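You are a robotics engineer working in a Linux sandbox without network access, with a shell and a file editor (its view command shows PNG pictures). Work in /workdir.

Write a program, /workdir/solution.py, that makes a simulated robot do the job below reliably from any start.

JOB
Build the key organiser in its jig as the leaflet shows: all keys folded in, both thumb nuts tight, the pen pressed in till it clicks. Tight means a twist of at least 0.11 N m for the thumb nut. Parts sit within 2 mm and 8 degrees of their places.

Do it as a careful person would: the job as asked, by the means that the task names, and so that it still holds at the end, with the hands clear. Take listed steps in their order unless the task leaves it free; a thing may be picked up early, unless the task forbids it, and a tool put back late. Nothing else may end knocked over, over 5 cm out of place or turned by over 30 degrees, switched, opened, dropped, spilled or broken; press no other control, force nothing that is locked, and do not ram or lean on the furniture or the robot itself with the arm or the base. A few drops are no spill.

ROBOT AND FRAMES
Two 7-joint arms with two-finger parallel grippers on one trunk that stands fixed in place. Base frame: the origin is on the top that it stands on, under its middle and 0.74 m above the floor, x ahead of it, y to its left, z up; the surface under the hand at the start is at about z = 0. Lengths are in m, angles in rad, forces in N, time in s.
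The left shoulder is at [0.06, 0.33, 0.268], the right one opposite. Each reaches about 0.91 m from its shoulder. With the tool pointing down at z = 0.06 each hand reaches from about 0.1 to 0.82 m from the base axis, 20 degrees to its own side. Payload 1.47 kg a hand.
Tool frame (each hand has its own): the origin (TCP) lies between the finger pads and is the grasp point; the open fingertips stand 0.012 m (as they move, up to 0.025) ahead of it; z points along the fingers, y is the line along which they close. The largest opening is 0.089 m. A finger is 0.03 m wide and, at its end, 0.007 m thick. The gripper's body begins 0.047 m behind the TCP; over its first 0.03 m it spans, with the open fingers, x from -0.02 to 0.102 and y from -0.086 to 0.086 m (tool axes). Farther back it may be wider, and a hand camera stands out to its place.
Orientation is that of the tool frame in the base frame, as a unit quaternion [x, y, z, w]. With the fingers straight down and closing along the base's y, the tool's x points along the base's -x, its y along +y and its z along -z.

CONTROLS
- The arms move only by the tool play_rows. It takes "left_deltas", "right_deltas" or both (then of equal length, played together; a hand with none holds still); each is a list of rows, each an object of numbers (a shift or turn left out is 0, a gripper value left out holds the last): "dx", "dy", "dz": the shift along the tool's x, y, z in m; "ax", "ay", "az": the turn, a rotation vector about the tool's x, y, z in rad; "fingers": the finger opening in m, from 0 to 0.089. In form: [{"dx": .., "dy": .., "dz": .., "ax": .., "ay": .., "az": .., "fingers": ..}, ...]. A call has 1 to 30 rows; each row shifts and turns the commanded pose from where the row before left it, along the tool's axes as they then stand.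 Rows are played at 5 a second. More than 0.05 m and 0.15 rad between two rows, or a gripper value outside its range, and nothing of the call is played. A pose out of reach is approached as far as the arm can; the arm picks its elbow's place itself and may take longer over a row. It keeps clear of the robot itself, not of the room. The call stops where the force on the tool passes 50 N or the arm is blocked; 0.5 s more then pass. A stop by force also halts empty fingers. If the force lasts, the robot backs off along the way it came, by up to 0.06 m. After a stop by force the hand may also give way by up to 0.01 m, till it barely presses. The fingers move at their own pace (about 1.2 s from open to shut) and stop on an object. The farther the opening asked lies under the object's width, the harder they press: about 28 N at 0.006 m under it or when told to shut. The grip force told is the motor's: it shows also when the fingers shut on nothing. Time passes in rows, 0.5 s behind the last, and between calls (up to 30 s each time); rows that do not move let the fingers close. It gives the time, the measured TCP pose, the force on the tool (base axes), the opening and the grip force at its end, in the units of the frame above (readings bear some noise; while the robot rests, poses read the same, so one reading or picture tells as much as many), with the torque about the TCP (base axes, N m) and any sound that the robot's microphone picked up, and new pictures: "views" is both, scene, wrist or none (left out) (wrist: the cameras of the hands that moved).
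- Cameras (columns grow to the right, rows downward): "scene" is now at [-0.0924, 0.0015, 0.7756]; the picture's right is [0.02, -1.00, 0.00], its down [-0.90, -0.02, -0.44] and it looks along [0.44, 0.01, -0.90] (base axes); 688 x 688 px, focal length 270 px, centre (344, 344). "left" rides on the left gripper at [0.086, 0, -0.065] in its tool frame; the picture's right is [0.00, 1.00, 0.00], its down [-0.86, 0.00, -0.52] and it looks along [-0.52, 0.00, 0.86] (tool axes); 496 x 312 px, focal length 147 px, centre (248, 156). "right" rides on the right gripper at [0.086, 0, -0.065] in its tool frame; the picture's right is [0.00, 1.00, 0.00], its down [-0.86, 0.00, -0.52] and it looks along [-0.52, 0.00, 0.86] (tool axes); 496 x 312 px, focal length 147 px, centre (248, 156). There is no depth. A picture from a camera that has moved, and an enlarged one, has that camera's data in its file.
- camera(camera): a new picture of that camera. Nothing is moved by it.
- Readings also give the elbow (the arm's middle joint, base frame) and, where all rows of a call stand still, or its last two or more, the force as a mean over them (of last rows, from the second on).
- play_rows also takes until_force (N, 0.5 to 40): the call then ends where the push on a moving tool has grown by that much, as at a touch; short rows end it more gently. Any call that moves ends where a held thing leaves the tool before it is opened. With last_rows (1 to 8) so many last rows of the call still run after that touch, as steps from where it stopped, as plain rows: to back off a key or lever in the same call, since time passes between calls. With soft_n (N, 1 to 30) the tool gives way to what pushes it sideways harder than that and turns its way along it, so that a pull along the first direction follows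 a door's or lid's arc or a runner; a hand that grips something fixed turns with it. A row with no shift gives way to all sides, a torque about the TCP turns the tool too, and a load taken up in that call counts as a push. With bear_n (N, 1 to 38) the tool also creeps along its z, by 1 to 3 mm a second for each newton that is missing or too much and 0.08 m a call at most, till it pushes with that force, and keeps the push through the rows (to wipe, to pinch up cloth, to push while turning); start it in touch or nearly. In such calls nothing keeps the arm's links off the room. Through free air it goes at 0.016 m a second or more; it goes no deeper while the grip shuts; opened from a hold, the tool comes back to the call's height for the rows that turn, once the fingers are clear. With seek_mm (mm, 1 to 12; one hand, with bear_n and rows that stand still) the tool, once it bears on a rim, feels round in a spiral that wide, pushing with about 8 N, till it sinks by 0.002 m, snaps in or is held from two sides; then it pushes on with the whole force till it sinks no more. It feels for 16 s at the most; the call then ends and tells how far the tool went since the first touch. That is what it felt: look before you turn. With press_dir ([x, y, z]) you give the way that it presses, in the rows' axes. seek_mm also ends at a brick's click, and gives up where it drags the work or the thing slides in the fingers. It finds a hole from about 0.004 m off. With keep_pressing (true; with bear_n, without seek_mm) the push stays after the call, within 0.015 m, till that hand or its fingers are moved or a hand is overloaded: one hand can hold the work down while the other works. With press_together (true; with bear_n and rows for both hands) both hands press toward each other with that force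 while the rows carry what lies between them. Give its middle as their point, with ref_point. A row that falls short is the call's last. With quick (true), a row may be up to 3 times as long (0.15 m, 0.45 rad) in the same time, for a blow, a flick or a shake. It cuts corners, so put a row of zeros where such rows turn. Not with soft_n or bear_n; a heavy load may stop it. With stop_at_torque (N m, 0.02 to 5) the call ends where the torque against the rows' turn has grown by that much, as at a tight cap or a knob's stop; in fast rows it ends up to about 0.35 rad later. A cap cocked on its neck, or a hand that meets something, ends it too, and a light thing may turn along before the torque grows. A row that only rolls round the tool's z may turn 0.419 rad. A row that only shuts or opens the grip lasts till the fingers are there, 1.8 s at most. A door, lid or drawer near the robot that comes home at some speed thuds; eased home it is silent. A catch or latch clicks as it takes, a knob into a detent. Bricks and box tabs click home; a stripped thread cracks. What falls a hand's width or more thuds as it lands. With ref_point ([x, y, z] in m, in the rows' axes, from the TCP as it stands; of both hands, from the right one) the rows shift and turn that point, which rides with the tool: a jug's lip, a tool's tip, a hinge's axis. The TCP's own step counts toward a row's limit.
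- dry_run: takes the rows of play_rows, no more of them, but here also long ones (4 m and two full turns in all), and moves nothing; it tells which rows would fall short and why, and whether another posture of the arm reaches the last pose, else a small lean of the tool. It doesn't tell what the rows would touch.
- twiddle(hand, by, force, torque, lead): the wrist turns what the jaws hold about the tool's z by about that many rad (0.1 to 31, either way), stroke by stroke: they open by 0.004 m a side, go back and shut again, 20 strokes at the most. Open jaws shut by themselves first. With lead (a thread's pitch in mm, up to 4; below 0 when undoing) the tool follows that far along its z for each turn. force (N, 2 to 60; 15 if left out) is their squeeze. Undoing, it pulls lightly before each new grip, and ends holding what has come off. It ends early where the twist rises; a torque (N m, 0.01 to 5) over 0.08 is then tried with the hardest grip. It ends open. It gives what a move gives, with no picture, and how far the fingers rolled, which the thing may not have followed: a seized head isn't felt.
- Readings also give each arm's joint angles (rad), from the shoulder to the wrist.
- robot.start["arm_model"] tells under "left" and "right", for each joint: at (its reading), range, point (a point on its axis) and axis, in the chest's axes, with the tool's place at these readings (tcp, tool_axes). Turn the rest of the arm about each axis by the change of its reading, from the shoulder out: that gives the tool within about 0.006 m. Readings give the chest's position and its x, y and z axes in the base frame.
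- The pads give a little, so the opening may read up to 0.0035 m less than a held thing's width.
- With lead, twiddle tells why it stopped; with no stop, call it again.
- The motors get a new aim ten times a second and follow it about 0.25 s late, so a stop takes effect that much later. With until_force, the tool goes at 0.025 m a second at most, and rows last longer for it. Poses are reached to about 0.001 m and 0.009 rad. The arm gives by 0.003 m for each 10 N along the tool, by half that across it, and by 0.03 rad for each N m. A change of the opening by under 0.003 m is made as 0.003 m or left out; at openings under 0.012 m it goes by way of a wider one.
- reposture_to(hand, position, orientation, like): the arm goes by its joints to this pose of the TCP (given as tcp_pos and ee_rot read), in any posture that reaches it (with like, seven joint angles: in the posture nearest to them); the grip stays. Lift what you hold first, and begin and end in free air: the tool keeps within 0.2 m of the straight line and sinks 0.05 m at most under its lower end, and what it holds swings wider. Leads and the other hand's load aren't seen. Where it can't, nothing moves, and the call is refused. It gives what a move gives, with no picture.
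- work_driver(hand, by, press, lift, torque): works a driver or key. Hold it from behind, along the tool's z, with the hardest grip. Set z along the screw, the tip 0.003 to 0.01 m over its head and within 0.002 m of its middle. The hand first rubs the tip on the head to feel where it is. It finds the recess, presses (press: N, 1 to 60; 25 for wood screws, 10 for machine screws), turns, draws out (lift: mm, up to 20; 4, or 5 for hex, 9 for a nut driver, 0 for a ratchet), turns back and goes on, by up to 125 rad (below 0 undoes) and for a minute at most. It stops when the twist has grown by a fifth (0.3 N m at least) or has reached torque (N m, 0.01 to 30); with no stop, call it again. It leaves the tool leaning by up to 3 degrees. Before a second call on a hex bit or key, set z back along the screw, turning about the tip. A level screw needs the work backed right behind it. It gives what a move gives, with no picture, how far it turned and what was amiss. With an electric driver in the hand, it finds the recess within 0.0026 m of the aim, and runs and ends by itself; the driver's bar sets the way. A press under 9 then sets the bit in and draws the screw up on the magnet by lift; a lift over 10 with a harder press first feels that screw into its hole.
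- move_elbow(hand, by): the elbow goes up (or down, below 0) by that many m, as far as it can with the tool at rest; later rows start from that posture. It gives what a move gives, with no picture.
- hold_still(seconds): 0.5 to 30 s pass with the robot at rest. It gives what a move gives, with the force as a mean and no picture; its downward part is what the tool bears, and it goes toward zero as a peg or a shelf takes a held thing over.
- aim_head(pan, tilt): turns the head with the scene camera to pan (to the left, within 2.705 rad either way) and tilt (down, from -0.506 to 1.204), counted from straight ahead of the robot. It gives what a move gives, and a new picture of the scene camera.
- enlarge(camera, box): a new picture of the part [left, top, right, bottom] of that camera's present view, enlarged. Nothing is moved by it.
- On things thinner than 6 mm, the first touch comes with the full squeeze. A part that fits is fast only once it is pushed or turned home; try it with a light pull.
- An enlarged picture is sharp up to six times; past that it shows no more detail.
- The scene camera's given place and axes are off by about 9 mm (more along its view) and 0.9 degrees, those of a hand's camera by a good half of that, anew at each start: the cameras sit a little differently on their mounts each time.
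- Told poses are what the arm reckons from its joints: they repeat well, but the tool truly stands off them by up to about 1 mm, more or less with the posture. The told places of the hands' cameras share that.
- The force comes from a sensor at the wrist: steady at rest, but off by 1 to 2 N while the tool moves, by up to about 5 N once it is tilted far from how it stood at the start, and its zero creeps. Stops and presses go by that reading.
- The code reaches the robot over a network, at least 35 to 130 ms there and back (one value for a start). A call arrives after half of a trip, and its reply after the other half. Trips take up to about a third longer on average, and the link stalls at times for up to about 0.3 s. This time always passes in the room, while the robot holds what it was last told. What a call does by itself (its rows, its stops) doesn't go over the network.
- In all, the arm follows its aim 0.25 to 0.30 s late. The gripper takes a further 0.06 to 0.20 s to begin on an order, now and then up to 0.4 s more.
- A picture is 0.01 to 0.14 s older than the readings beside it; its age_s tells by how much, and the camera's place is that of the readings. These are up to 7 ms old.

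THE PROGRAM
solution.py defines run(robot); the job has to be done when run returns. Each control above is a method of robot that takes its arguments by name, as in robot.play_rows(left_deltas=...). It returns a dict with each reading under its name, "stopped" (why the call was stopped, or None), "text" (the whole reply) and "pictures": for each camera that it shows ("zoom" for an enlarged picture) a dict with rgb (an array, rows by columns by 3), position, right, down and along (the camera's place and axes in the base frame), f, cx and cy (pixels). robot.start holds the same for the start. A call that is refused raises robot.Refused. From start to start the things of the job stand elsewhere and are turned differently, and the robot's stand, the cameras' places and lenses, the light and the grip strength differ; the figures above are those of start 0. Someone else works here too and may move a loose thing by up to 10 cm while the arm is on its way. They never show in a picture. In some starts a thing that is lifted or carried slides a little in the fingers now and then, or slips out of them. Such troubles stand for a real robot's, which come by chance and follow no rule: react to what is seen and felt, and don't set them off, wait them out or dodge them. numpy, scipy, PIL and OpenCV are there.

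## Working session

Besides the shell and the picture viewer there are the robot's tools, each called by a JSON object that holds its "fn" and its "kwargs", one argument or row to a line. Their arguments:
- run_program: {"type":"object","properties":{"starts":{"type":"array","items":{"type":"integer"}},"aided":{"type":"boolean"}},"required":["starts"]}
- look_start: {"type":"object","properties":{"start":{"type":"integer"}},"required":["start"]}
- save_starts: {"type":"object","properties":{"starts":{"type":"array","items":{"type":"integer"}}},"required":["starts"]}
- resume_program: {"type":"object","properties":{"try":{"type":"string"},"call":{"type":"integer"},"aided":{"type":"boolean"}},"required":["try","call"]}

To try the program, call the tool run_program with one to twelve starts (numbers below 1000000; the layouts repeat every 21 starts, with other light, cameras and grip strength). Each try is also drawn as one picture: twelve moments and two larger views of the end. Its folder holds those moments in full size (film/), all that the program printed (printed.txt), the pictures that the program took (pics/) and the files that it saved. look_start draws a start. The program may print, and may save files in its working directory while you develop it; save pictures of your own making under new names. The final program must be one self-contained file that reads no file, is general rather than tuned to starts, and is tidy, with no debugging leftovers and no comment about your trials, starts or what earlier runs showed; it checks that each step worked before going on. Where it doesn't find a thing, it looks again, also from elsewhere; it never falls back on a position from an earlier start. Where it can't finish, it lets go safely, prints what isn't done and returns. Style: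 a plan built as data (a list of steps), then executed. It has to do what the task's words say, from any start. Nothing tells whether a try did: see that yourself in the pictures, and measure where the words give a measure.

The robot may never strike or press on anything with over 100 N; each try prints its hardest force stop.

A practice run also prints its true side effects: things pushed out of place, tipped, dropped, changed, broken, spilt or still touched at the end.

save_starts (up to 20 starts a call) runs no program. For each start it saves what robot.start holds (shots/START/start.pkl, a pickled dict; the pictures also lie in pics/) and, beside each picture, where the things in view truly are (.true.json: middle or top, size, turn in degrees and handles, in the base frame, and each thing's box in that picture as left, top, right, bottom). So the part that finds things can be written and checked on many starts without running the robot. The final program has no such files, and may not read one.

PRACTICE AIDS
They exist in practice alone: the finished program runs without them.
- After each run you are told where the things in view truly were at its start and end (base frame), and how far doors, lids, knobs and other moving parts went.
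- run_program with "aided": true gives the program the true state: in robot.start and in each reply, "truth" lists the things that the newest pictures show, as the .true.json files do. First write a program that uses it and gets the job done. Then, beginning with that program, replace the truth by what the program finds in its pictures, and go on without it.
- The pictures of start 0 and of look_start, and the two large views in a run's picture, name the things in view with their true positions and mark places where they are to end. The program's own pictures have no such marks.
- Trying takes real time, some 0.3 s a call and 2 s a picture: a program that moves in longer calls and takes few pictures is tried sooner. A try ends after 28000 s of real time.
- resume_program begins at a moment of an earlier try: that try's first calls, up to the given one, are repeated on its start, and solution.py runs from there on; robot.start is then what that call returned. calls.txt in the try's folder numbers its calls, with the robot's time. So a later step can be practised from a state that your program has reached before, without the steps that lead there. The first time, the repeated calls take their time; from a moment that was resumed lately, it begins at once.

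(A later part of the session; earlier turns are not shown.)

{"fn": "run_program", "kwargs": {
  "starts": [13,1,2,9,16,18],
  "aided": true
}}

```text
start 13: the program ran to its end; ended at 1066 s after 546 calls; force stops 0; side effects: none; picture: runs/048_start13/film.png
truly, at the start (base frame, m): key jig middle [0.292, 0.113, 0.009], turned 7.0 degrees; post scale middle [0.2, 0.261, 0.024], turned -1.0 degrees; brass door key middle [0.28, 0.358, 0.017], turned -90.0 degrees; brass door key middle [0.235, 0.358, 0.017], turned -90.0 degrees; steel door key middle [0.271, -0.195, 0.017], turned -93.0 degrees; steel door key middle [0.226, -0.193, 0.017], turned -93.0 degrees; liner plate middle [0.33, 0.33, 0.017], turned -90.0 degrees; spacer ring middle [0.28, 0.282, 0.018], turned -90.0 degrees; spacer ring middle [0.235, 0.283, 0.018], turned -90.0 degrees; pen scale middle [0.369, -0.227, 0.02], turned -93.0 degrees; thumb nut middle [0.244, -0.129, 0.01], turned 158.0 degrees; thumb nut middle [0.222, -0.269, 0.014], turned -93.0 degrees; mini pen middle [0.276, -0.283, 0.011], turned 46.0 degrees; key organiser parts board middle [0.31, 0.33, 0.009], turned -90.0 degrees; key organiser leaflet middle [0.545, 0.079, 0.133], turned -89.0 degrees; key organiser parts board middle [0.3, -0.224, 0.008], turned -93.0 degrees
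truly, at the end (base frame, m): key jig middle [0.292, 0.113, 0.009], turned 7.0 degrees; post scale middle [0.292, 0.113, 0.029], turned 7.0 degrees; brass door key middle [0.324, 0.117, 0.021], turned -173.0 degrees; liner plate middle [0.292, 0.114, 0.023], turned -173.0 degrees; spacer ring middle [0.339, 0.12, 0.028], turned -96.0 degrees; pen scale middle [0.292, 0.114, 0.034], turned 7.0 degrees; thumb nut middle [0.339, 0.119, 0.044], turned 131.0 degrees; thumb nut middle [0.246, 0.107, 0.044], turned -50.0 degrees; mini pen middle [0.293, 0.114, 0.04], turned -172.0 degrees; key organiser leaflet middle [0.545, 0.079, 0.133], turned -89.0 degrees; key organiser parts board middle [0.31, 0.33, 0.009], turned -90.0 degrees; key organiser parts board middle [0.3, -0.224, 0.008], turned -93.0 degrees
END  #543 bore 24 {} [292.9 112.9  70.2] [-6.8  5.2 22.8] None

start 1: the program ran to its end; ended at 1116 s after 569 calls; force stops 0; side effects: none; picture: runs/048_start1/film.png
truly, at the start (base frame, m): key jig middle [0.39, -0.212, 0.009], turned -97.0 degrees; post scale middle [0.354, 0.142, 0.023], turned 146.0 degrees; brass door key middle [0.325, 0.081, 0.017], turned -101.0 degrees; brass door key middle [0.28, 0.09, 0.017], turned -101.0 degrees; steel door key middle [0.32, -0.423, 0.017], turned -88.0 degrees; steel door key middle [0.275, -0.424, 0.017], turned -88.0 degrees; liner plate middle [0.368, 0.044, 0.017], turned -101.0 degrees; spacer ring middle [0.31, 0.007, 0.018], turned -101.0 degrees; spacer ring middle [0.266, 0.015, 0.018], turned -101.0 degrees; pen scale middle [0.42, -0.448, 0.02], turned -88.0 degrees; thumb nut middle [0.254, -0.372, 0.014], turned -93.0 degrees; mini pen middle [0.254, -0.555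, 0.003], turned 0.0 degrees; key organiser leaflet middle [0.586, -0.209, 0.133], turned -91.0 degrees; key organiser parts board middle [0.349, 0.048, 0.009], turned -101.0 degrees
truly, at the end (base frame, m): key jig middle [0.39, -0.212, 0.009], turned -97.0 degrees; post scale middle [0.39, -0.212, 0.029], turned 83.0 degrees; brass door key middle [0.394, -0.18, 0.021], turned -98.0 degrees; brass door key middle [0.387, -0.243, 0.021], turned 83.0 degrees; steel door key middle [0.395, -0.18, 0.025], turned -95.0 degrees; liner plate middle [0.39, -0.212, 0.023], turned -97.0 degrees; spacer ring middle [0.396, -0.165, 0.028], turned -154.0 degrees; pen scale middle [0.39, -0.211, 0.034], turned -97.0 degrees; thumb nut middle [0.385, -0.258, 0.044], turned -100.0 degrees; thumb nut middle [0.396, -0.165, 0.044], turned -143.0 degrees; mini pen middle [0.391, -0.21, 0.04], turned -97.0 degrees; key organiser leaflet middle [0.586, -0.209, 0.133], turned -91.0 degrees; key organiser parts board middle [0.347, -0.45, 0.008], turned -88.0 degrees; key organiser parts board middle [0.349, 0.048, 0.009], turned -101.0 degrees
END  #565 bore 24 {'seek_mm': 3} [ 390.4 -211.6   63.1] [0.  1.3 1. ] err [-0.34 -0.53 -2.36] t0 y-97.0

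start 2: the program ran to its end; ended at 1475 s after 809 calls; force stops 0; side effects: none; picture: runs/048_start2/film.png
truly, at the start (base frame, m): key jig middle [0.235, 0.142, 0.009], turned -55.0 degrees; post scale middle [0.257, 0.342, 0.028], turned 91.0 degrees; brass door key middle [0.267, 0.379, 0.014], turned -97.0 degrees; brass door key middle [0.233, 0.38, 0.017], turned -89.0 degrees; steel door key middle [0.282, -0.199, 0.017], turned -90.0 degrees; steel door key middle [0.237, -0.199, 0.017], turned -90.0 degrees; liner plate middle [0.328, 0.353, 0.017], turned -89.0 degrees; spacer ring middle [0.235, 0.304, 0.018], turned -89.0 degrees; pen scale middle [0.382, -0.226, 0.02], turned -90.0 degrees; thumb nut middle [0.198, -0.219, 0.008], turned 70.0 degrees; thumb nut middle [0.389, -0.133, 0.008], turned -100.0 degrees; mini pen middle [0.295, -0.277, 0.011], turned -111.0 degrees; key organiser leaflet middle [0.537, 0.062, 0.133], turned -89.0 degrees; key organiser parts board middle [0.309, 0.353, 0.009], turned -89.0 degrees; key organiser parts board middle [0.312, -0.226, 0.008], turned -90.0 degrees
truly, at the end (base frame, m): key jig middle [0.235, 0.142, 0.009], turned -55.0 degrees; post scale middle [0.235, 0.141, 0.029], turned -54.0 degrees; brass door key middle [0.253, 0.116, 0.021], turned 126.0 degrees; brass door key middle [0.217, 0.166, 0.021], turned -54.0 degrees; liner plate middle [0.236, 0.141, 0.023], turned -54.0 degrees; spacer ring middle [0.263, 0.103, 0.028], turned -68.0 degrees; pen scale middle [0.236, 0.141, 0.034], turned -54.0 degrees; thumb nut middle [0.208, 0.179, 0.044], turned 145.0 degrees; thumb nut middle [0.263, 0.103, 0.044], turned -172.0 degrees; mini pen middle [0.236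, 0.14, 0.04], turned 126.0 degrees; key organiser leaflet middle [0.537, 0.062, 0.133], turned -89.0 degrees; key organiser parts board middle [0.309, 0.353, 0.009], turned -89.0 degrees; key organiser parts board middle [0.313, -0.227, 0.008], turned -90.0 degrees
END  #805 bore 24 {'seek_mm': 3} [236.1 139.6  63.8] [ 0.2 -0.6  1.1] err [-0.37  1.17 -1.28] t0 y126.0

start 9: the program ran to its end; ended at 1561 s after 902 calls; force stops 0; side effects: none; picture: runs/048_start9/film.png
truly, at the start (base frame, m): key jig middle [0.222, 0.005, 0.009], turned 61.0 degrees; post scale middle [0.291, 0.412, 0.029], turned -89.0 degrees; brass door key middle [0.276, 0.364, 0.018], turned -89.0 degrees; brass door key middle [0.231, 0.364, 0.017], turned -89.0 degrees; steel door key middle [0.264, -0.19, 0.017], turned -84.0 degrees; steel door key middle [0.219, -0.195, 0.017], turned -84.0 degrees; liner plate middle [0.326, 0.337, 0.017], turned -89.0 degrees; spacer ring middle [0.277, 0.288, 0.018], turned -89.0 degrees; spacer ring middle [0.232, 0.288, 0.018], turned -89.0 degrees; pen scale middle [0.367, -0.208, 0.02], turned -84.0 degrees; thumb nut middle [0.421, -0.217, 0.006], turned 83.0 degrees; thumb nut middle [0.303, -0.283, 0.014], turned 49.0 degrees; mini pen middle [0.394, -0.299, 0.006], turned 179.0 degrees; key organiser leaflet middle [0.539, 0.058, 0.133], turned -87.0 degrees; key organiser parts board middle [0.297, -0.215, 0.008], turned -84.0 degrees; key organiser parts board middle [0.306, 0.337, 0.009], turned -89.0 degrees
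truly, at the end (base frame, m): key jig middle [0.222, 0.005, 0.009], turned 61.0 degrees; post scale middle [0.222, 0.005, 0.029], turned -119.0 degrees; brass door key middle [0.261, 0.36, 0.009], turned -70.0 degrees; brass door key middle [0.237, 0.032, 0.021], turned -119.0 degrees; steel door key middle [0.264, -0.19, 0.017], turned -84.0 degrees; steel door key middle [0.219, -0.195, 0.017], turned -84.0 degrees; liner plate middle [0.328, 0.335, 0.017], turned -89.0 degrees; spacer ring middle [0.276, 0.288, 0.018], turned -89.0 degrees; spacer ring middle [0.25, 0.285, 0.01], turned 52.0 degrees; pen scale middle [0.367, -0.208, 0.02], turned -84.0 degrees; thumb nut middle [0.421, -0.217, 0.006], turned 83.0 degrees; thumb nut middle [0.303, -0.283, 0.014], turned 49.0 degrees; mini pen middle [0.394, -0.299, 0.006], turned 179.0 degrees; key organiser parts board middle [0.297, -0.215, 0.008], turned -84.0 degrees; key organiser leaflet middle [0.539, 0.058, 0.133], turned -87.0 degrees; key organiser parts board middle [0.306, 0.336, 0.009], turned -89.0 degrees
END NOT DONE: press the pen in till it clicks

start 16: the program ran to its end; ended at 1248 s after 671 calls; force stops 0; side effects: none; picture: runs/048_start16/film.png
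truly, at the start (base frame, m): key jig middle [0.386, 0.1, 0.009], turned 104.0 degrees; post scale middle [0.336, 0.473, 0.025], turned -61.0 degrees; brass door key middle [0.327, 0.413, 0.017], turned -92.0 degrees; brass door key middle [0.282, 0.414, 0.017], turned -92.0 degrees; steel door key middle [0.327, -0.119, 0.017], turned -94.0 degrees; steel door key middle [0.282, -0.116, 0.017], turned -94.0 degrees; liner plate middle [0.376, 0.384, 0.021], turned -92.0 degrees; spacer ring middle [0.324, 0.337, 0.018], turned -92.0 degrees; spacer ring middle [0.279, 0.338, 0.018], turned -92.0 degrees; pen scale middle [0.425, -0.154, 0.02], turned -94.0 degrees; thumb nut middle [0.455, -0.254, 0.006], turned 63.0 degrees; thumb nut middle [0.439, -0.063, 0.01], turned -26.0 degrees; mini pen middle [0.307, -0.224, 0.011], turned 100.0 degrees; key organiser leaflet middle [0.612, 0.047, 0.133], turned -90.0 degrees; key organiser parts board middle [0.356, 0.384, 0.009], turned -92.0 degrees; key organiser parts board middle [0.355, -0.149, 0.008], turned -94.0 degrees
truly, at the end (base frame, m): key jig middle [0.386, 0.1, 0.009], turned 104.0 degrees; post scale middle [0.386, 0.1, 0.029], turned -77.0 degrees; brass door key middle [0.393, 0.069, 0.021], turned 103.0 degrees; brass door key middle [0.379, 0.13, 0.021], turned -77.0 degrees; steel door key middle [0.393, 0.069, 0.025], turned 103.0 degrees; steel door key middle [0.379, 0.13, 0.025], turned -77.0 degrees; liner plate middle [0.386, 0.099, 0.023], turned -77.0 degrees; spacer ring middle [0.376, 0.145, 0.028], turned -138.0 degrees; spacer ring middle [0.397, 0.053, 0.028], turned -111.0 degrees; pen scale middle [0.386, 0.099, 0.034], turned -77.0 degrees; thumb nut middle [0.397, 0.054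, 0.044], turned 33.0 degrees; thumb nut middle [0.376, 0.145, 0.044], turned -54.0 degrees; mini pen middle [0.386, 0.1, 0.04], turned -77.0 degrees; key organiser leaflet middle [0.612, 0.047, 0.133], turned -90.0 degrees; key organiser parts board middle [0.356, -0.155, 0.008], turned -94.0 degrees; key organiser parts board middle [0.356, 0.384, 0.009], turned -92.0 degrees
END  #667 bore 24 {'seek_mm': 3} [386.8  97.5  63.9] [-0.9 -0.7 -0.3] err [ 0.3  -0.66 -1.09] t0 y-77.0

start 18: the program ran to its end; ended at 1365 s after 715 calls; force stops 0; side effects: none; picture: runs/048_start18/film.png
truly, at the start (base frame, m): key jig middle [0.39, 0.131, 0.009], turned -113.0 degrees; post scale middle [0.475, 0.378, 0.023], turned -14.0 degrees; brass door key middle [0.328, 0.41, 0.017], turned -89.0 degrees; brass door key middle [0.283, 0.409, 0.017], turned -89.0 degrees; steel door key middle [0.33, -0.132, 0.017], turned -90.0 degrees; steel door key middle [0.285, -0.132, 0.017], turned -90.0 degrees; liner plate middle [0.378, 0.383, 0.017], turned -89.0 degrees; spacer ring middle [0.33, 0.334, 0.018], turned -89.0 degrees; spacer ring middle [0.285, 0.333, 0.018], turned -89.0 degrees; pen scale middle [0.43, -0.16, 0.02], turned -90.0 degrees; thumb nut middle [0.281, -0.184, 0.014], turned -175.0 degrees; thumb nut middle [0.329, -0.254, 0.008], turned 68.0 degrees; mini pen middle [0.237, -0.096, 0.003], turned 83.0 degrees; key organiser parts board middle [0.358, 0.383, 0.009], turned -89.0 degrees; key organiser leaflet middle [0.581, 0.104, 0.133], turned -89.0 degrees; key organiser parts board middle [0.36, -0.16, 0.008], turned -90.0 degrees
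truly, at the end (base frame, m): key jig middle [0.39, 0.13, 0.009], turned -113.0 degrees; post scale middle [0.39, 0.13, 0.029], turned -113.0 degrees; brass door key middle [0.402, 0.159, 0.021], turned -114.0 degrees; brass door key middle [0.377, 0.101, 0.021], turned 67.0 degrees; liner plate middle [0.39, 0.129, 0.023], turned -113.0 degrees; spacer ring middle [0.408, 0.172, 0.028], turned -103.0 degrees; spacer ring middle [0.371, 0.086, 0.028], turned -49.0 degrees; pen scale middle [0.39, 0.131, 0.034], turned -113.0 degrees; thumb nut middle [0.408, 0.173, 0.044], turned 69.0 degrees; thumb nut middle [0.371, 0.087, 0.044], turned 57.0 degrees; mini pen middle [0.39, 0.132, 0.04], turned -112.0 degrees; key organiser leaflet middle [0.581, 0.104, 0.133], turned -89.0 degrees; key organiser parts board middle [0.358, 0.383, 0.009], turned -89.0 degrees; key organiser parts board middle [0.36, -0.16, 0.008], turned -90.0 degrees
END  #711 bore 24 {'seek_mm': 3} [389.5 131.6  64.4] [ 0.  -0.4  0.5] err [-0.44 -0.75 -0.87] t0 y-113.0
```

```bash
cd /workdir; grep -v -E "jig True|lies True" runs/048_start9/log.txt | cut -c1-190 | sed -n 1,150p
```

```text
 #17 fixtures ['jig 1.10 [222, 5, 9] t0', 'parts b 1.09 [306, 337, 4] t0', 'parts b 1.68 [297, -214, 4] t0', 'leaflet 0.91 [539, 59, 132] t0']
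 #33 stock ['liner 2.50 [327, 337, 17] t0', 'post sc 2.40 [291, 412, 29] t17', 'spacer  2.39 [277, 289, 19] t0', 'spacer  2.38 [232, 288, 18] t0', 'brass k 2.20 [231, 364, 18] t0', 'brass k 
 #33 stock ['pen sca 2.67 [366, -209, 20] t0', 'thumb n 2.63 [421, -218, 6] t0', 'steel k 2.52 [264, -191, 18] t0', 'steel k 2.50 [220, -196, 18] t0', 'thumb n 2.50 [303, -283, 14] t0', 'pen
STEP 0
 #35 over left fit cost 1.0 w26 lean17  [-0.49 -0.26  0.    2.68  0.11  1.01  1.02]
 #44 confirm left post sc 2.79 [291, 412, 29] t17 91 err [-0.25  0.3  -0.19] t17 y-89.0
 #48 closed gap 26.0 bite 2.5 grip-plan [-0.03 -0.04 -0.75]
 #52 INJECT drop post scale
the post scale slipped out of the fingers
 #61 stock ['liner 2.49 [328, 335, 17] t0', 'brass k 2.45 [231, 364, 19] t0', 'spacer  2.41 [277, 289, 19] t0', 'spacer  2.37 [232, 288, 19] t0', 'post sc 2.34 [276, 391, 17] t111', 'brass k
 #63 over left pass cost 4.5 w6 lean33 floor [-0.84 -0.55 -0.02  2.96  0.63  1.03  0.1 ]
 #72 confirm left post sc 2.29 [276, 391, 16] t113 -96 err [ 0.39 -0.28 -0.54] t112 y-96.0
  #74 play_rows says ["left hand out of reach, approached as far as the arm can: row 2 (row 2: the arm would meet the robot's body; short by 0.004 m and 0.0 rad)"]
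  #75 play_rows says ["left hand out of reach, approached as far as the arm can: row 4 (row 4: the arm would meet the robot's body; short by 0.003 m and 0.0 rad)"]
the fingers did not close on the post scale as they should
 #87 stock ['liner 2.49 [328, 336, 17] t0', 'spacer  2.41 [277, 289, 18] t0', 'brass k 2.40 [231, 364, 19] t0', 'spacer  2.33 [232, 288, 19] t0', 'post sc 2.28 [276, 391, 17] t112', 'brass k
 #91 over right pass cost 4.9 w6 lean34 floor [ 1.31  0.72  0.01  1.54 -0.69  0.42  0.34]
 #100 confirm right post sc 2.61 [277, 390, 16] t113 -96 err [ 0.79 -0.76 -0.84] t112 y-96.0
 #104 closed gap 6.7 bite 8.8 grip-plan [ 0.73 -0.04 -0.68]
 #125 closed gap 4.5 bite 10.5 grip-plan [-0.25  0.1  -0.54]
 #128 handed over
 #138 held [-0.49 -0.23  0.18 -0.58 -0.08 -0.34] 0.71 gap 4.5 err [-0.24  0.22 -0.08] t0 y-119.0
 #140 lowered to 0.0 of 4.6 F [-0.2  0.2  0.6] off [-0.37 -0.13] t=244.1 err [-0.13 -0.37 -0.68] t0 y-119.0
 #149 seated True err [-0.18 -0.29  0.47] t0 y-119.0
STEP 1
 #153 over right fit cost 0.8 w22 lean15  [ 1.3   0.83  0.02  1.29  0.07  0.78 -0.31]
 #160 confirm right brass k 2.55 [232, 363, 17] t0 -89 err [ 0.55 -1.28 -0.15] t0 y-89.0
 #164 closed gap 22.1 bite 4.7 grip-plan [-0.84 -0.07 -0.9 ]
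 #168 INJECT drop brass key
the brass key slipped out of the fingers
  #170 reposture_to refused: it found no way there; nothing moved
  #171 reposture_to refused: it found no way there; nothing moved
  #172 reposture_to refused: it found no way there; nothing moved
  #173 reposture_to refused: it found no way there; nothing moved
  #174 reposture_to refused: it found no way there; nothing moved
  #175 reposture_to refused: it found no way there; nothing moved
  #176 reposture_to refused: it found no way there; nothing moved
  #177 reposture_to refused: it found no way there; nothing moved
  #178 reposture_to refused: it found no way there; nothing moved
  #179 reposture_to refused: it found no way there; nothing moved
  #180 reposture_to refused: it found no way there; nothing moved
  #181 reposture_to refused: it found no way there; nothing moved
 #190 stock ['liner 2.48 [328, 336, 17] t0', 'brass k 2.48 [261, 361, 10] t0', 'spacer  2.43 [277, 289, 19] t0', 'spacer  2.39 [250, 284, 12] t16', 'brass k 2.13 [243, 305, 10] t0']
 #192 over left fit cost 1.9 w22 lean26 floor [ 0.38 -0.45  0.01  2.86 -0.23  1.15 -0.37]
 #199 confirm left brass k 2.62 [243, 305, 9] t0 -51 err [0.07 0.38 0.25] t0 y-51.0
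 #203 closed gap 21.6 bite 2.0 grip-plan [-0.84 -0.    1.83]
 #207 INJECT drop brass key
the brass key slipped out of the fingers
 #216 stock ['liner 2.50 [328, 336, 17] t0', 'brass k 2.48 [261, 361, 10] t0', 'brass k 2.44 [247, 307, 12] t4', 'spacer  2.42 [277, 289, 19] t0', 'spacer  2.32 [251, 286, 10] t0']
 #218 over left fit cost 1.6 w22 lean22 floor [ 0.29 -0.52  0.01  2.89 -0.19  1.11 -0.45]
 #225 confirm left brass k 2.56 [247, 307, 10] t4 -49 err [ 0.72  0.37 -0.55] t4 y-49.0
 #229 closed gap 22.1 bite 2.2 grip-plan [-1.45  0.16  1.86]
 #243 held [-0.44 -0.11  0.98 -0.43 -2.17 -1.49] 0.74 gap 22.1 err [ 0.53  0.72 -1.27] t2 y-117.0
 #245 lowered to 24.6 of 25.2 F [-0.1  0.   0.4] off [-0.3  -0.12] t=370.3 err [ 0.83  0.9  -1.15] t0 y-119.0
the brass key missed the post
 #256 held [ 0.32 -0.05 -0.01  0.09  0.15  0.24] 0.74 gap 22.1 err [ 0.22  0.74 -0.98] t0 y-119.0
 #258 lowered to 23.3 of 25.2 F [-0.5 -0.1  0.2] off [-0.39 -0.09] t=378.1 err [-0.22  0.51 -1.2 ] t0 y-119.0
the brass key missed the post
 #267 laid brass k 2.56 [341, 140, 1] t0
 #269 over left fit cost 2.6 w22 lean15 floor [ 0.68 -0.17  0.01  2.65 -0.38  0.74 -1.12]
 #275 confirm left brass k 2.56 [341, 140, 1] t0 -120 err [ 0.55 -0.35  0.05] t0 y-120.0
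 #279 closed gap 22.1 bite 1.3 grip-plan [-0.31 -0.01  1.26]
 #290 held [ 0.03 -0.07  0.15  0.04 -0.11  0.52] 0.70 gap 22.1 err [ 0.49 -0.19 -0.89] t0 y-119.0
 #292 lowered to -0.4 of 25.2 F [0.1 0.3 1.2] off [-0.11  0.25] t=414.2 err [-0.12  0.16 -0.18] t0 y-119.0
 #302 seated True err [-0.49 -0.68  0.55] t0 y-119.0
STEP 2
 #306 over right fit cost 3.5 w55 lean15 floor [ 1.34  0.91  0.02  1.11 -0.28  1.    1.15]
 #313 confirm right brass k 2.48 [261, 360, 9] t0 -70 err [ 0.07 -0.5  -0.25] t0 y-70.0
the brass key cannot be taken: there is no room for the fingers
 #323 stock ['liner 2.46 [328, 335, 18] t0', 'spacer  2.45 [251, 286, 10] t0', 'spacer  2.40 [277, 288, 19] t0', 'brass k 2.21 [261, 360, 10] t0']
  #326 reposture_to refused: it found no way there; nothing moved
  #329 reposture_to refused: it found no way there; nothing moved
 #331 over right fit cost 3.6 w55 lean15 floor [ 1.38  0.91 -0.04  1.11 -0.24  0.99  1.13]
 #337 confirm right brass k 2.37 [261, 359, 9] t0 -70 err [ 0.04 -0.56 -0.19] t0 y-70.0
the brass key cannot be taken: there is no room for the fingers
 #347 stock ['liner 2.47 [328, 335, 16] t0', 'spacer  2.41 [250, 285, 10] t0', 'spacer  2.41 [277, 288, 18] t0', 'brass k 2.30 [261, 360, 10] t0']
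 #349 over left lay cost 6.8 w54 lean0 floor [-0.64 -0.85  0.63  3.05  0.59  0.94 -0.48]
 #356 confirm left brass k 2.40 [260, 360, 9] t0 -70 err [-0.5  -0.06 -0.02] t0 y-70.0
the brass key cannot be taken: there is no room for the fingers
 #364 stock ['liner 2.45 [328, 335, 18] t0', 'spacer  2.44 [250, 285, 11] t0', 'spacer  2.40 [277, 288, 19] t0']
 #372 stock ['spacer  2.45 [251, 285, 10] t0', 'spacer  2.44 [277, 288, 18] t0', 'liner 2.38 [328, 335, 18] t0']
 #380 stock []
 #390 stock []
 #398 stock []
 #406 stock ['spacer  2.46 [250, 285, 10] t0', 'spacer  2.44 [277, 288, 18] t0', 'liner 1.60 [328, 335, 17] t0']
 #415 stock []
 #425 stock []
 #433 stock ['brass k 1.47 [320, -201, 17] t108']
 #435 over left lay cost 9.2 w54 lean22 floor [ 1.18  0.47  0.05  1.85 -0.57  0.77 -1.51]
the brass key is not where it was seen
 #451 stock ['brass k 1.37 [323, -218, 18] t78']
 #454 over right lay cost 8.6 w55 lean40 floor [0.26 0.24 0.01 2.16 0.14 1.42 0.14]
 #460 confirm right brass k 1.85 [325, -215, 13] t31 -89 err [  88.37 -246.89   -7.71] t0 y-119.0
the brass key cannot be taken: there is no room for the fingers
 #469 stock ['brass k 1.37 [324, -224, 11] t90']
 #471 over left lay cost 8.0 w2 lean0  [ 1.11  0.65  0.02  1.52 -0.01  0.97 -0.38]
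the brass key is not where it was seen
 #488 stock ['brass k 1.46 [324, -219, 27] t99']
 #492 over left lay cost 7.3 w54 lean22  [ 0.93  0.82  0.05  1.22  0.3   1.31 -2.2 ]
the brass key is not where it was seen
 #508 stock ['brass k 1.37 [322, -207, 16] t80']
 #512 over left lay cost 9.5 w22 lean22 floor [0.99 0.81 0.03 1.22 0.21 1.43 0.58]
the brass key is not where it was seen
 #528 stock []
 #536 stock ['liner 2.51 [328, 335, 17] t0', 'spacer  2.39 [277, 288, 19] t0', 'spacer  2.37 [251, 285, 10] t0']
 #545 stock []
 #555 stock ['brass k 1.46 [309, -214, 14] t70']
 #558 over left lay cost 7.5 w55 lean22 floor [0.99 0.69 0.01 1.45 0.37 1.18 1.01]
the brass key is not where it was seen
 #576 stock []
 #584 stock ['spacer  2.47 [251, 285, 10] t0', 'spacer  2.41 [277, 288, 18] t0', 'liner 2.38 [328, 335, 17] t0']
 #593 stock []
 #603 stock []
 #611 stock []
 #619 stock []
 #628 stock ['brass k 1.46 [365, -122, 12] t78']
 #631 over right lay cost 6.9 w55 lean0 floor [ 0.55 -0.1   0.02  2.6   0.    0.65 -1.1 ]
the brass key is not where it was seen
 #646 stock []
 #654 stock ['liner 2.48 [328, 335, 17] t0', 'spacer  2.47 [277, 288, 19] t0', 'spacer  2.45 [251, 285, 10] t0']
 #663 stock []
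 #672 stock []
 #682 stock []
 #691 stock []
 #700 stock []
  #705 reposture_to refused: it found no way there; nothing moved
  #708 reposture_to refused: it found no way there; nothing moved
 #713 stock []
 #724 stock ['spacer  2.42 [277, 287, 19] t0', 'liner 2.39 [328, 334, 18] t0', 'spacer  2.36 [251, 285, 11] t0']
 #735 stock []
 #744 stock ['brass k 1.40 [407, 313, 28] t93']
 #746 over left lay cost 8.2 w3 lean0  [-0.08 -0.16  0.05  2.66  0.02  0.65  1.49]
the brass key is not where it was seen
 #761 stock ['spacer  2.46 [251, 285, 11] t0', 'spacer  2.42 [277, 288, 18] t0', 'liner 2.36 [328, 335, 18] t0']
 #769 stock ['liner 2.52 [328, 335, 17] t0', 'spacer  2.41 [276, 288, 19] t0', 'spacer  2.39 [250, 285, 11] t0']
 #777 stock ['spacer  2.46 [251, 285, 11] t0', 'spacer  2.45 [277, 288, 19] t0', 'liner 1.70 [328, 335, 18] t0']
 #785 stock []
 #794 stock []
 #803 stock []
 #812 stock []
 #821 stock ['brass k 1.35 [218, -141, 9] t51']
 #823 over right lay cost 8.1 w55 lean22 floor [ 0.99 -0.27  0.09  2.71 -0.23  1.03  2.66]
the brass key is not where it was seen
 #837 stock ['brass k 1.62 [234, 27, 31] t6']
 #839 over left fit cost 0.1 w22 lean6 floor [ 0.92 -0.25  0.04  2.75  0.17  0.59  1.89]
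the brass key is not where it was seen
 #855 stock []
 #863 stock ['liner 2.44 [328, 335, 17] t0', 'spacer  2.44 [251, 285, 10] t0', 'spacer  2.40 [277, 288, 19] t0']
 #872 stock []
 #881 stock []
```

```bash
cd /workdir; for s in 13 1 2 16 18; do echo "== $s"; grep -v -E "^ #[0-9]+ (jig|lies|seated True|stock|confirm|held|closed|lowered|over|fixtures|bore)|twiddle|^STEP|slipped out|INJECT" runs/048_start$s/log.txt | cut -c1-150 | sed -E 's/#[0-9]+ reposture_to refused.*/refused/' | uniq -c | head -40; done; export OMP_NUM_THREADS=1; python3 dev/pics_at.py 048_start9 313 323
```

```text
== 13
      1  #97 handed over
      1  #420 laid thumb n 2.16 [340, 0, 6] t0
      1  #523 handed over
      1   #532 play_rows says ['the left tool went since the first touch: [0.0018, 0.002, -0.0009]']
      1   #543 play_rows says ['heard: snap']
      1 rss 510 calls 546 cpu 192 time 1065.6
== 1
      1   #184 play_rows stopped: stopped in row 2 (right hand): it sank and bears again, or is held from two sides; the commanded pose is now t
      1   #184 play_rows says ['the right tool went since the first touch: [0.0018, -0.0012, 0.0003]']
      1  #379 laid thumb n 2.54 [300, -100, 6] t0
      1 no clear way for the left arm
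      1   refused
      1 no clear way for the left arm
      1  #479 laid pen 3.24 [260, -120, 5] t65
      1 the pen is not where it was seen
      2 no clear way for the left arm
      1  #519 laid pen 3.20 [260, -120, 5] t62
      1 no clear way for the left arm
      1   refused
      1  #552 handed over
      1   #565 play_rows stopped: stopped in row 2 (left hand): it sank and bears again, or is held from two sides; the commanded pose is now th
      1   #565 play_rows says ['the left tool went since the first touch: [-0.0007, 0.0017, -0.0031]', 'heard: snap']
      1 rss 634 calls 569 cpu 206 time 1116.2
== 2
     12   refused
      1 the post scale caught on the pocket's rim
      1   #126 play_rows says ['the left tool went since the first touch: [0.0043, 0.0038, -0.0001]']
      1 the post scale caught on the pocket's rim
      1  #135 laid post sc 2.60 [321, -20, 16] t0
      1 the brass key cannot be taken: there is no room for the fingers
      1  #265 laid brass k 2.31 [320, -1, 1] t0
      1 the liner missed the post
      1  #633 handed over
      1   refused
      1  #678 laid thumb n 2.94 [360, 40, 6] t0
      1  #796 handed over
      1   #805 play_rows stopped: stopped in row 2 (right hand): it sank and bears again, or is held from two sides; the commanded pose is now t
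      1   #805 play_rows says ['the right tool went since the first touch: [0.0007, -0.0024, -0.0015]', 'heard: snap']
      1 rss 670 calls 809 cpu 341 time 1475.1
== 16
      1   #275 play_rows says ['heard: thud']
      1  #526 laid thumb n 2.99 [280, 80, 6] t0
      1  #657 handed over
      1   #667 play_rows stopped: stopped in row 2 (right hand): it sank and bears again, or is held from two sides; the commanded pose is now t
      1   #667 play_rows says ['the right tool went since the first touch: [-0.0005, -0.0018, -0.0046]', 'heard: snap']
      1 rss 635 calls 671 cpu 277 time 1248.2
== 18
      1   #147 play_rows stopped: stopped in row 2 (left hand): it sank and bears again, or is held from two sides; the commanded pose is now th
      1   #147 play_rows says ['the left tool went since the first touch: [0.0, 0.0014, -0.0195]']
      1  #289 laid steel k 3.24 [240, 80, 9] t127
      1  #331 handed over
      1  #540 laid thumb n 2.25 [260, 79, 11] t105
      1  #563 laid thumb n 2.33 [260, 80, 6] t0
      1   #632 play_rows says ['the right tool went since the first touch: [-0.0009, 0.001, -0.0026]']
      1  #701 handed over
      1   #711 play_rows stopped: stopped in row 2 (right hand): it sank and bears again, or is held from two sides; the commanded pose is now t
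      1   #711 play_rows says ['the right tool went since the first touch: [-0.0004, -0.0018, -0.0015]', 'heard: snap']
      1 rss 657 calls 715 cpu 288 time 1365.1
319 [0.317 0.382 0.182] [-0.26 -0.09 -0.96]
328 [0.308 0.443 0.3  ] [-0.26 -0.45 -0.86]
```

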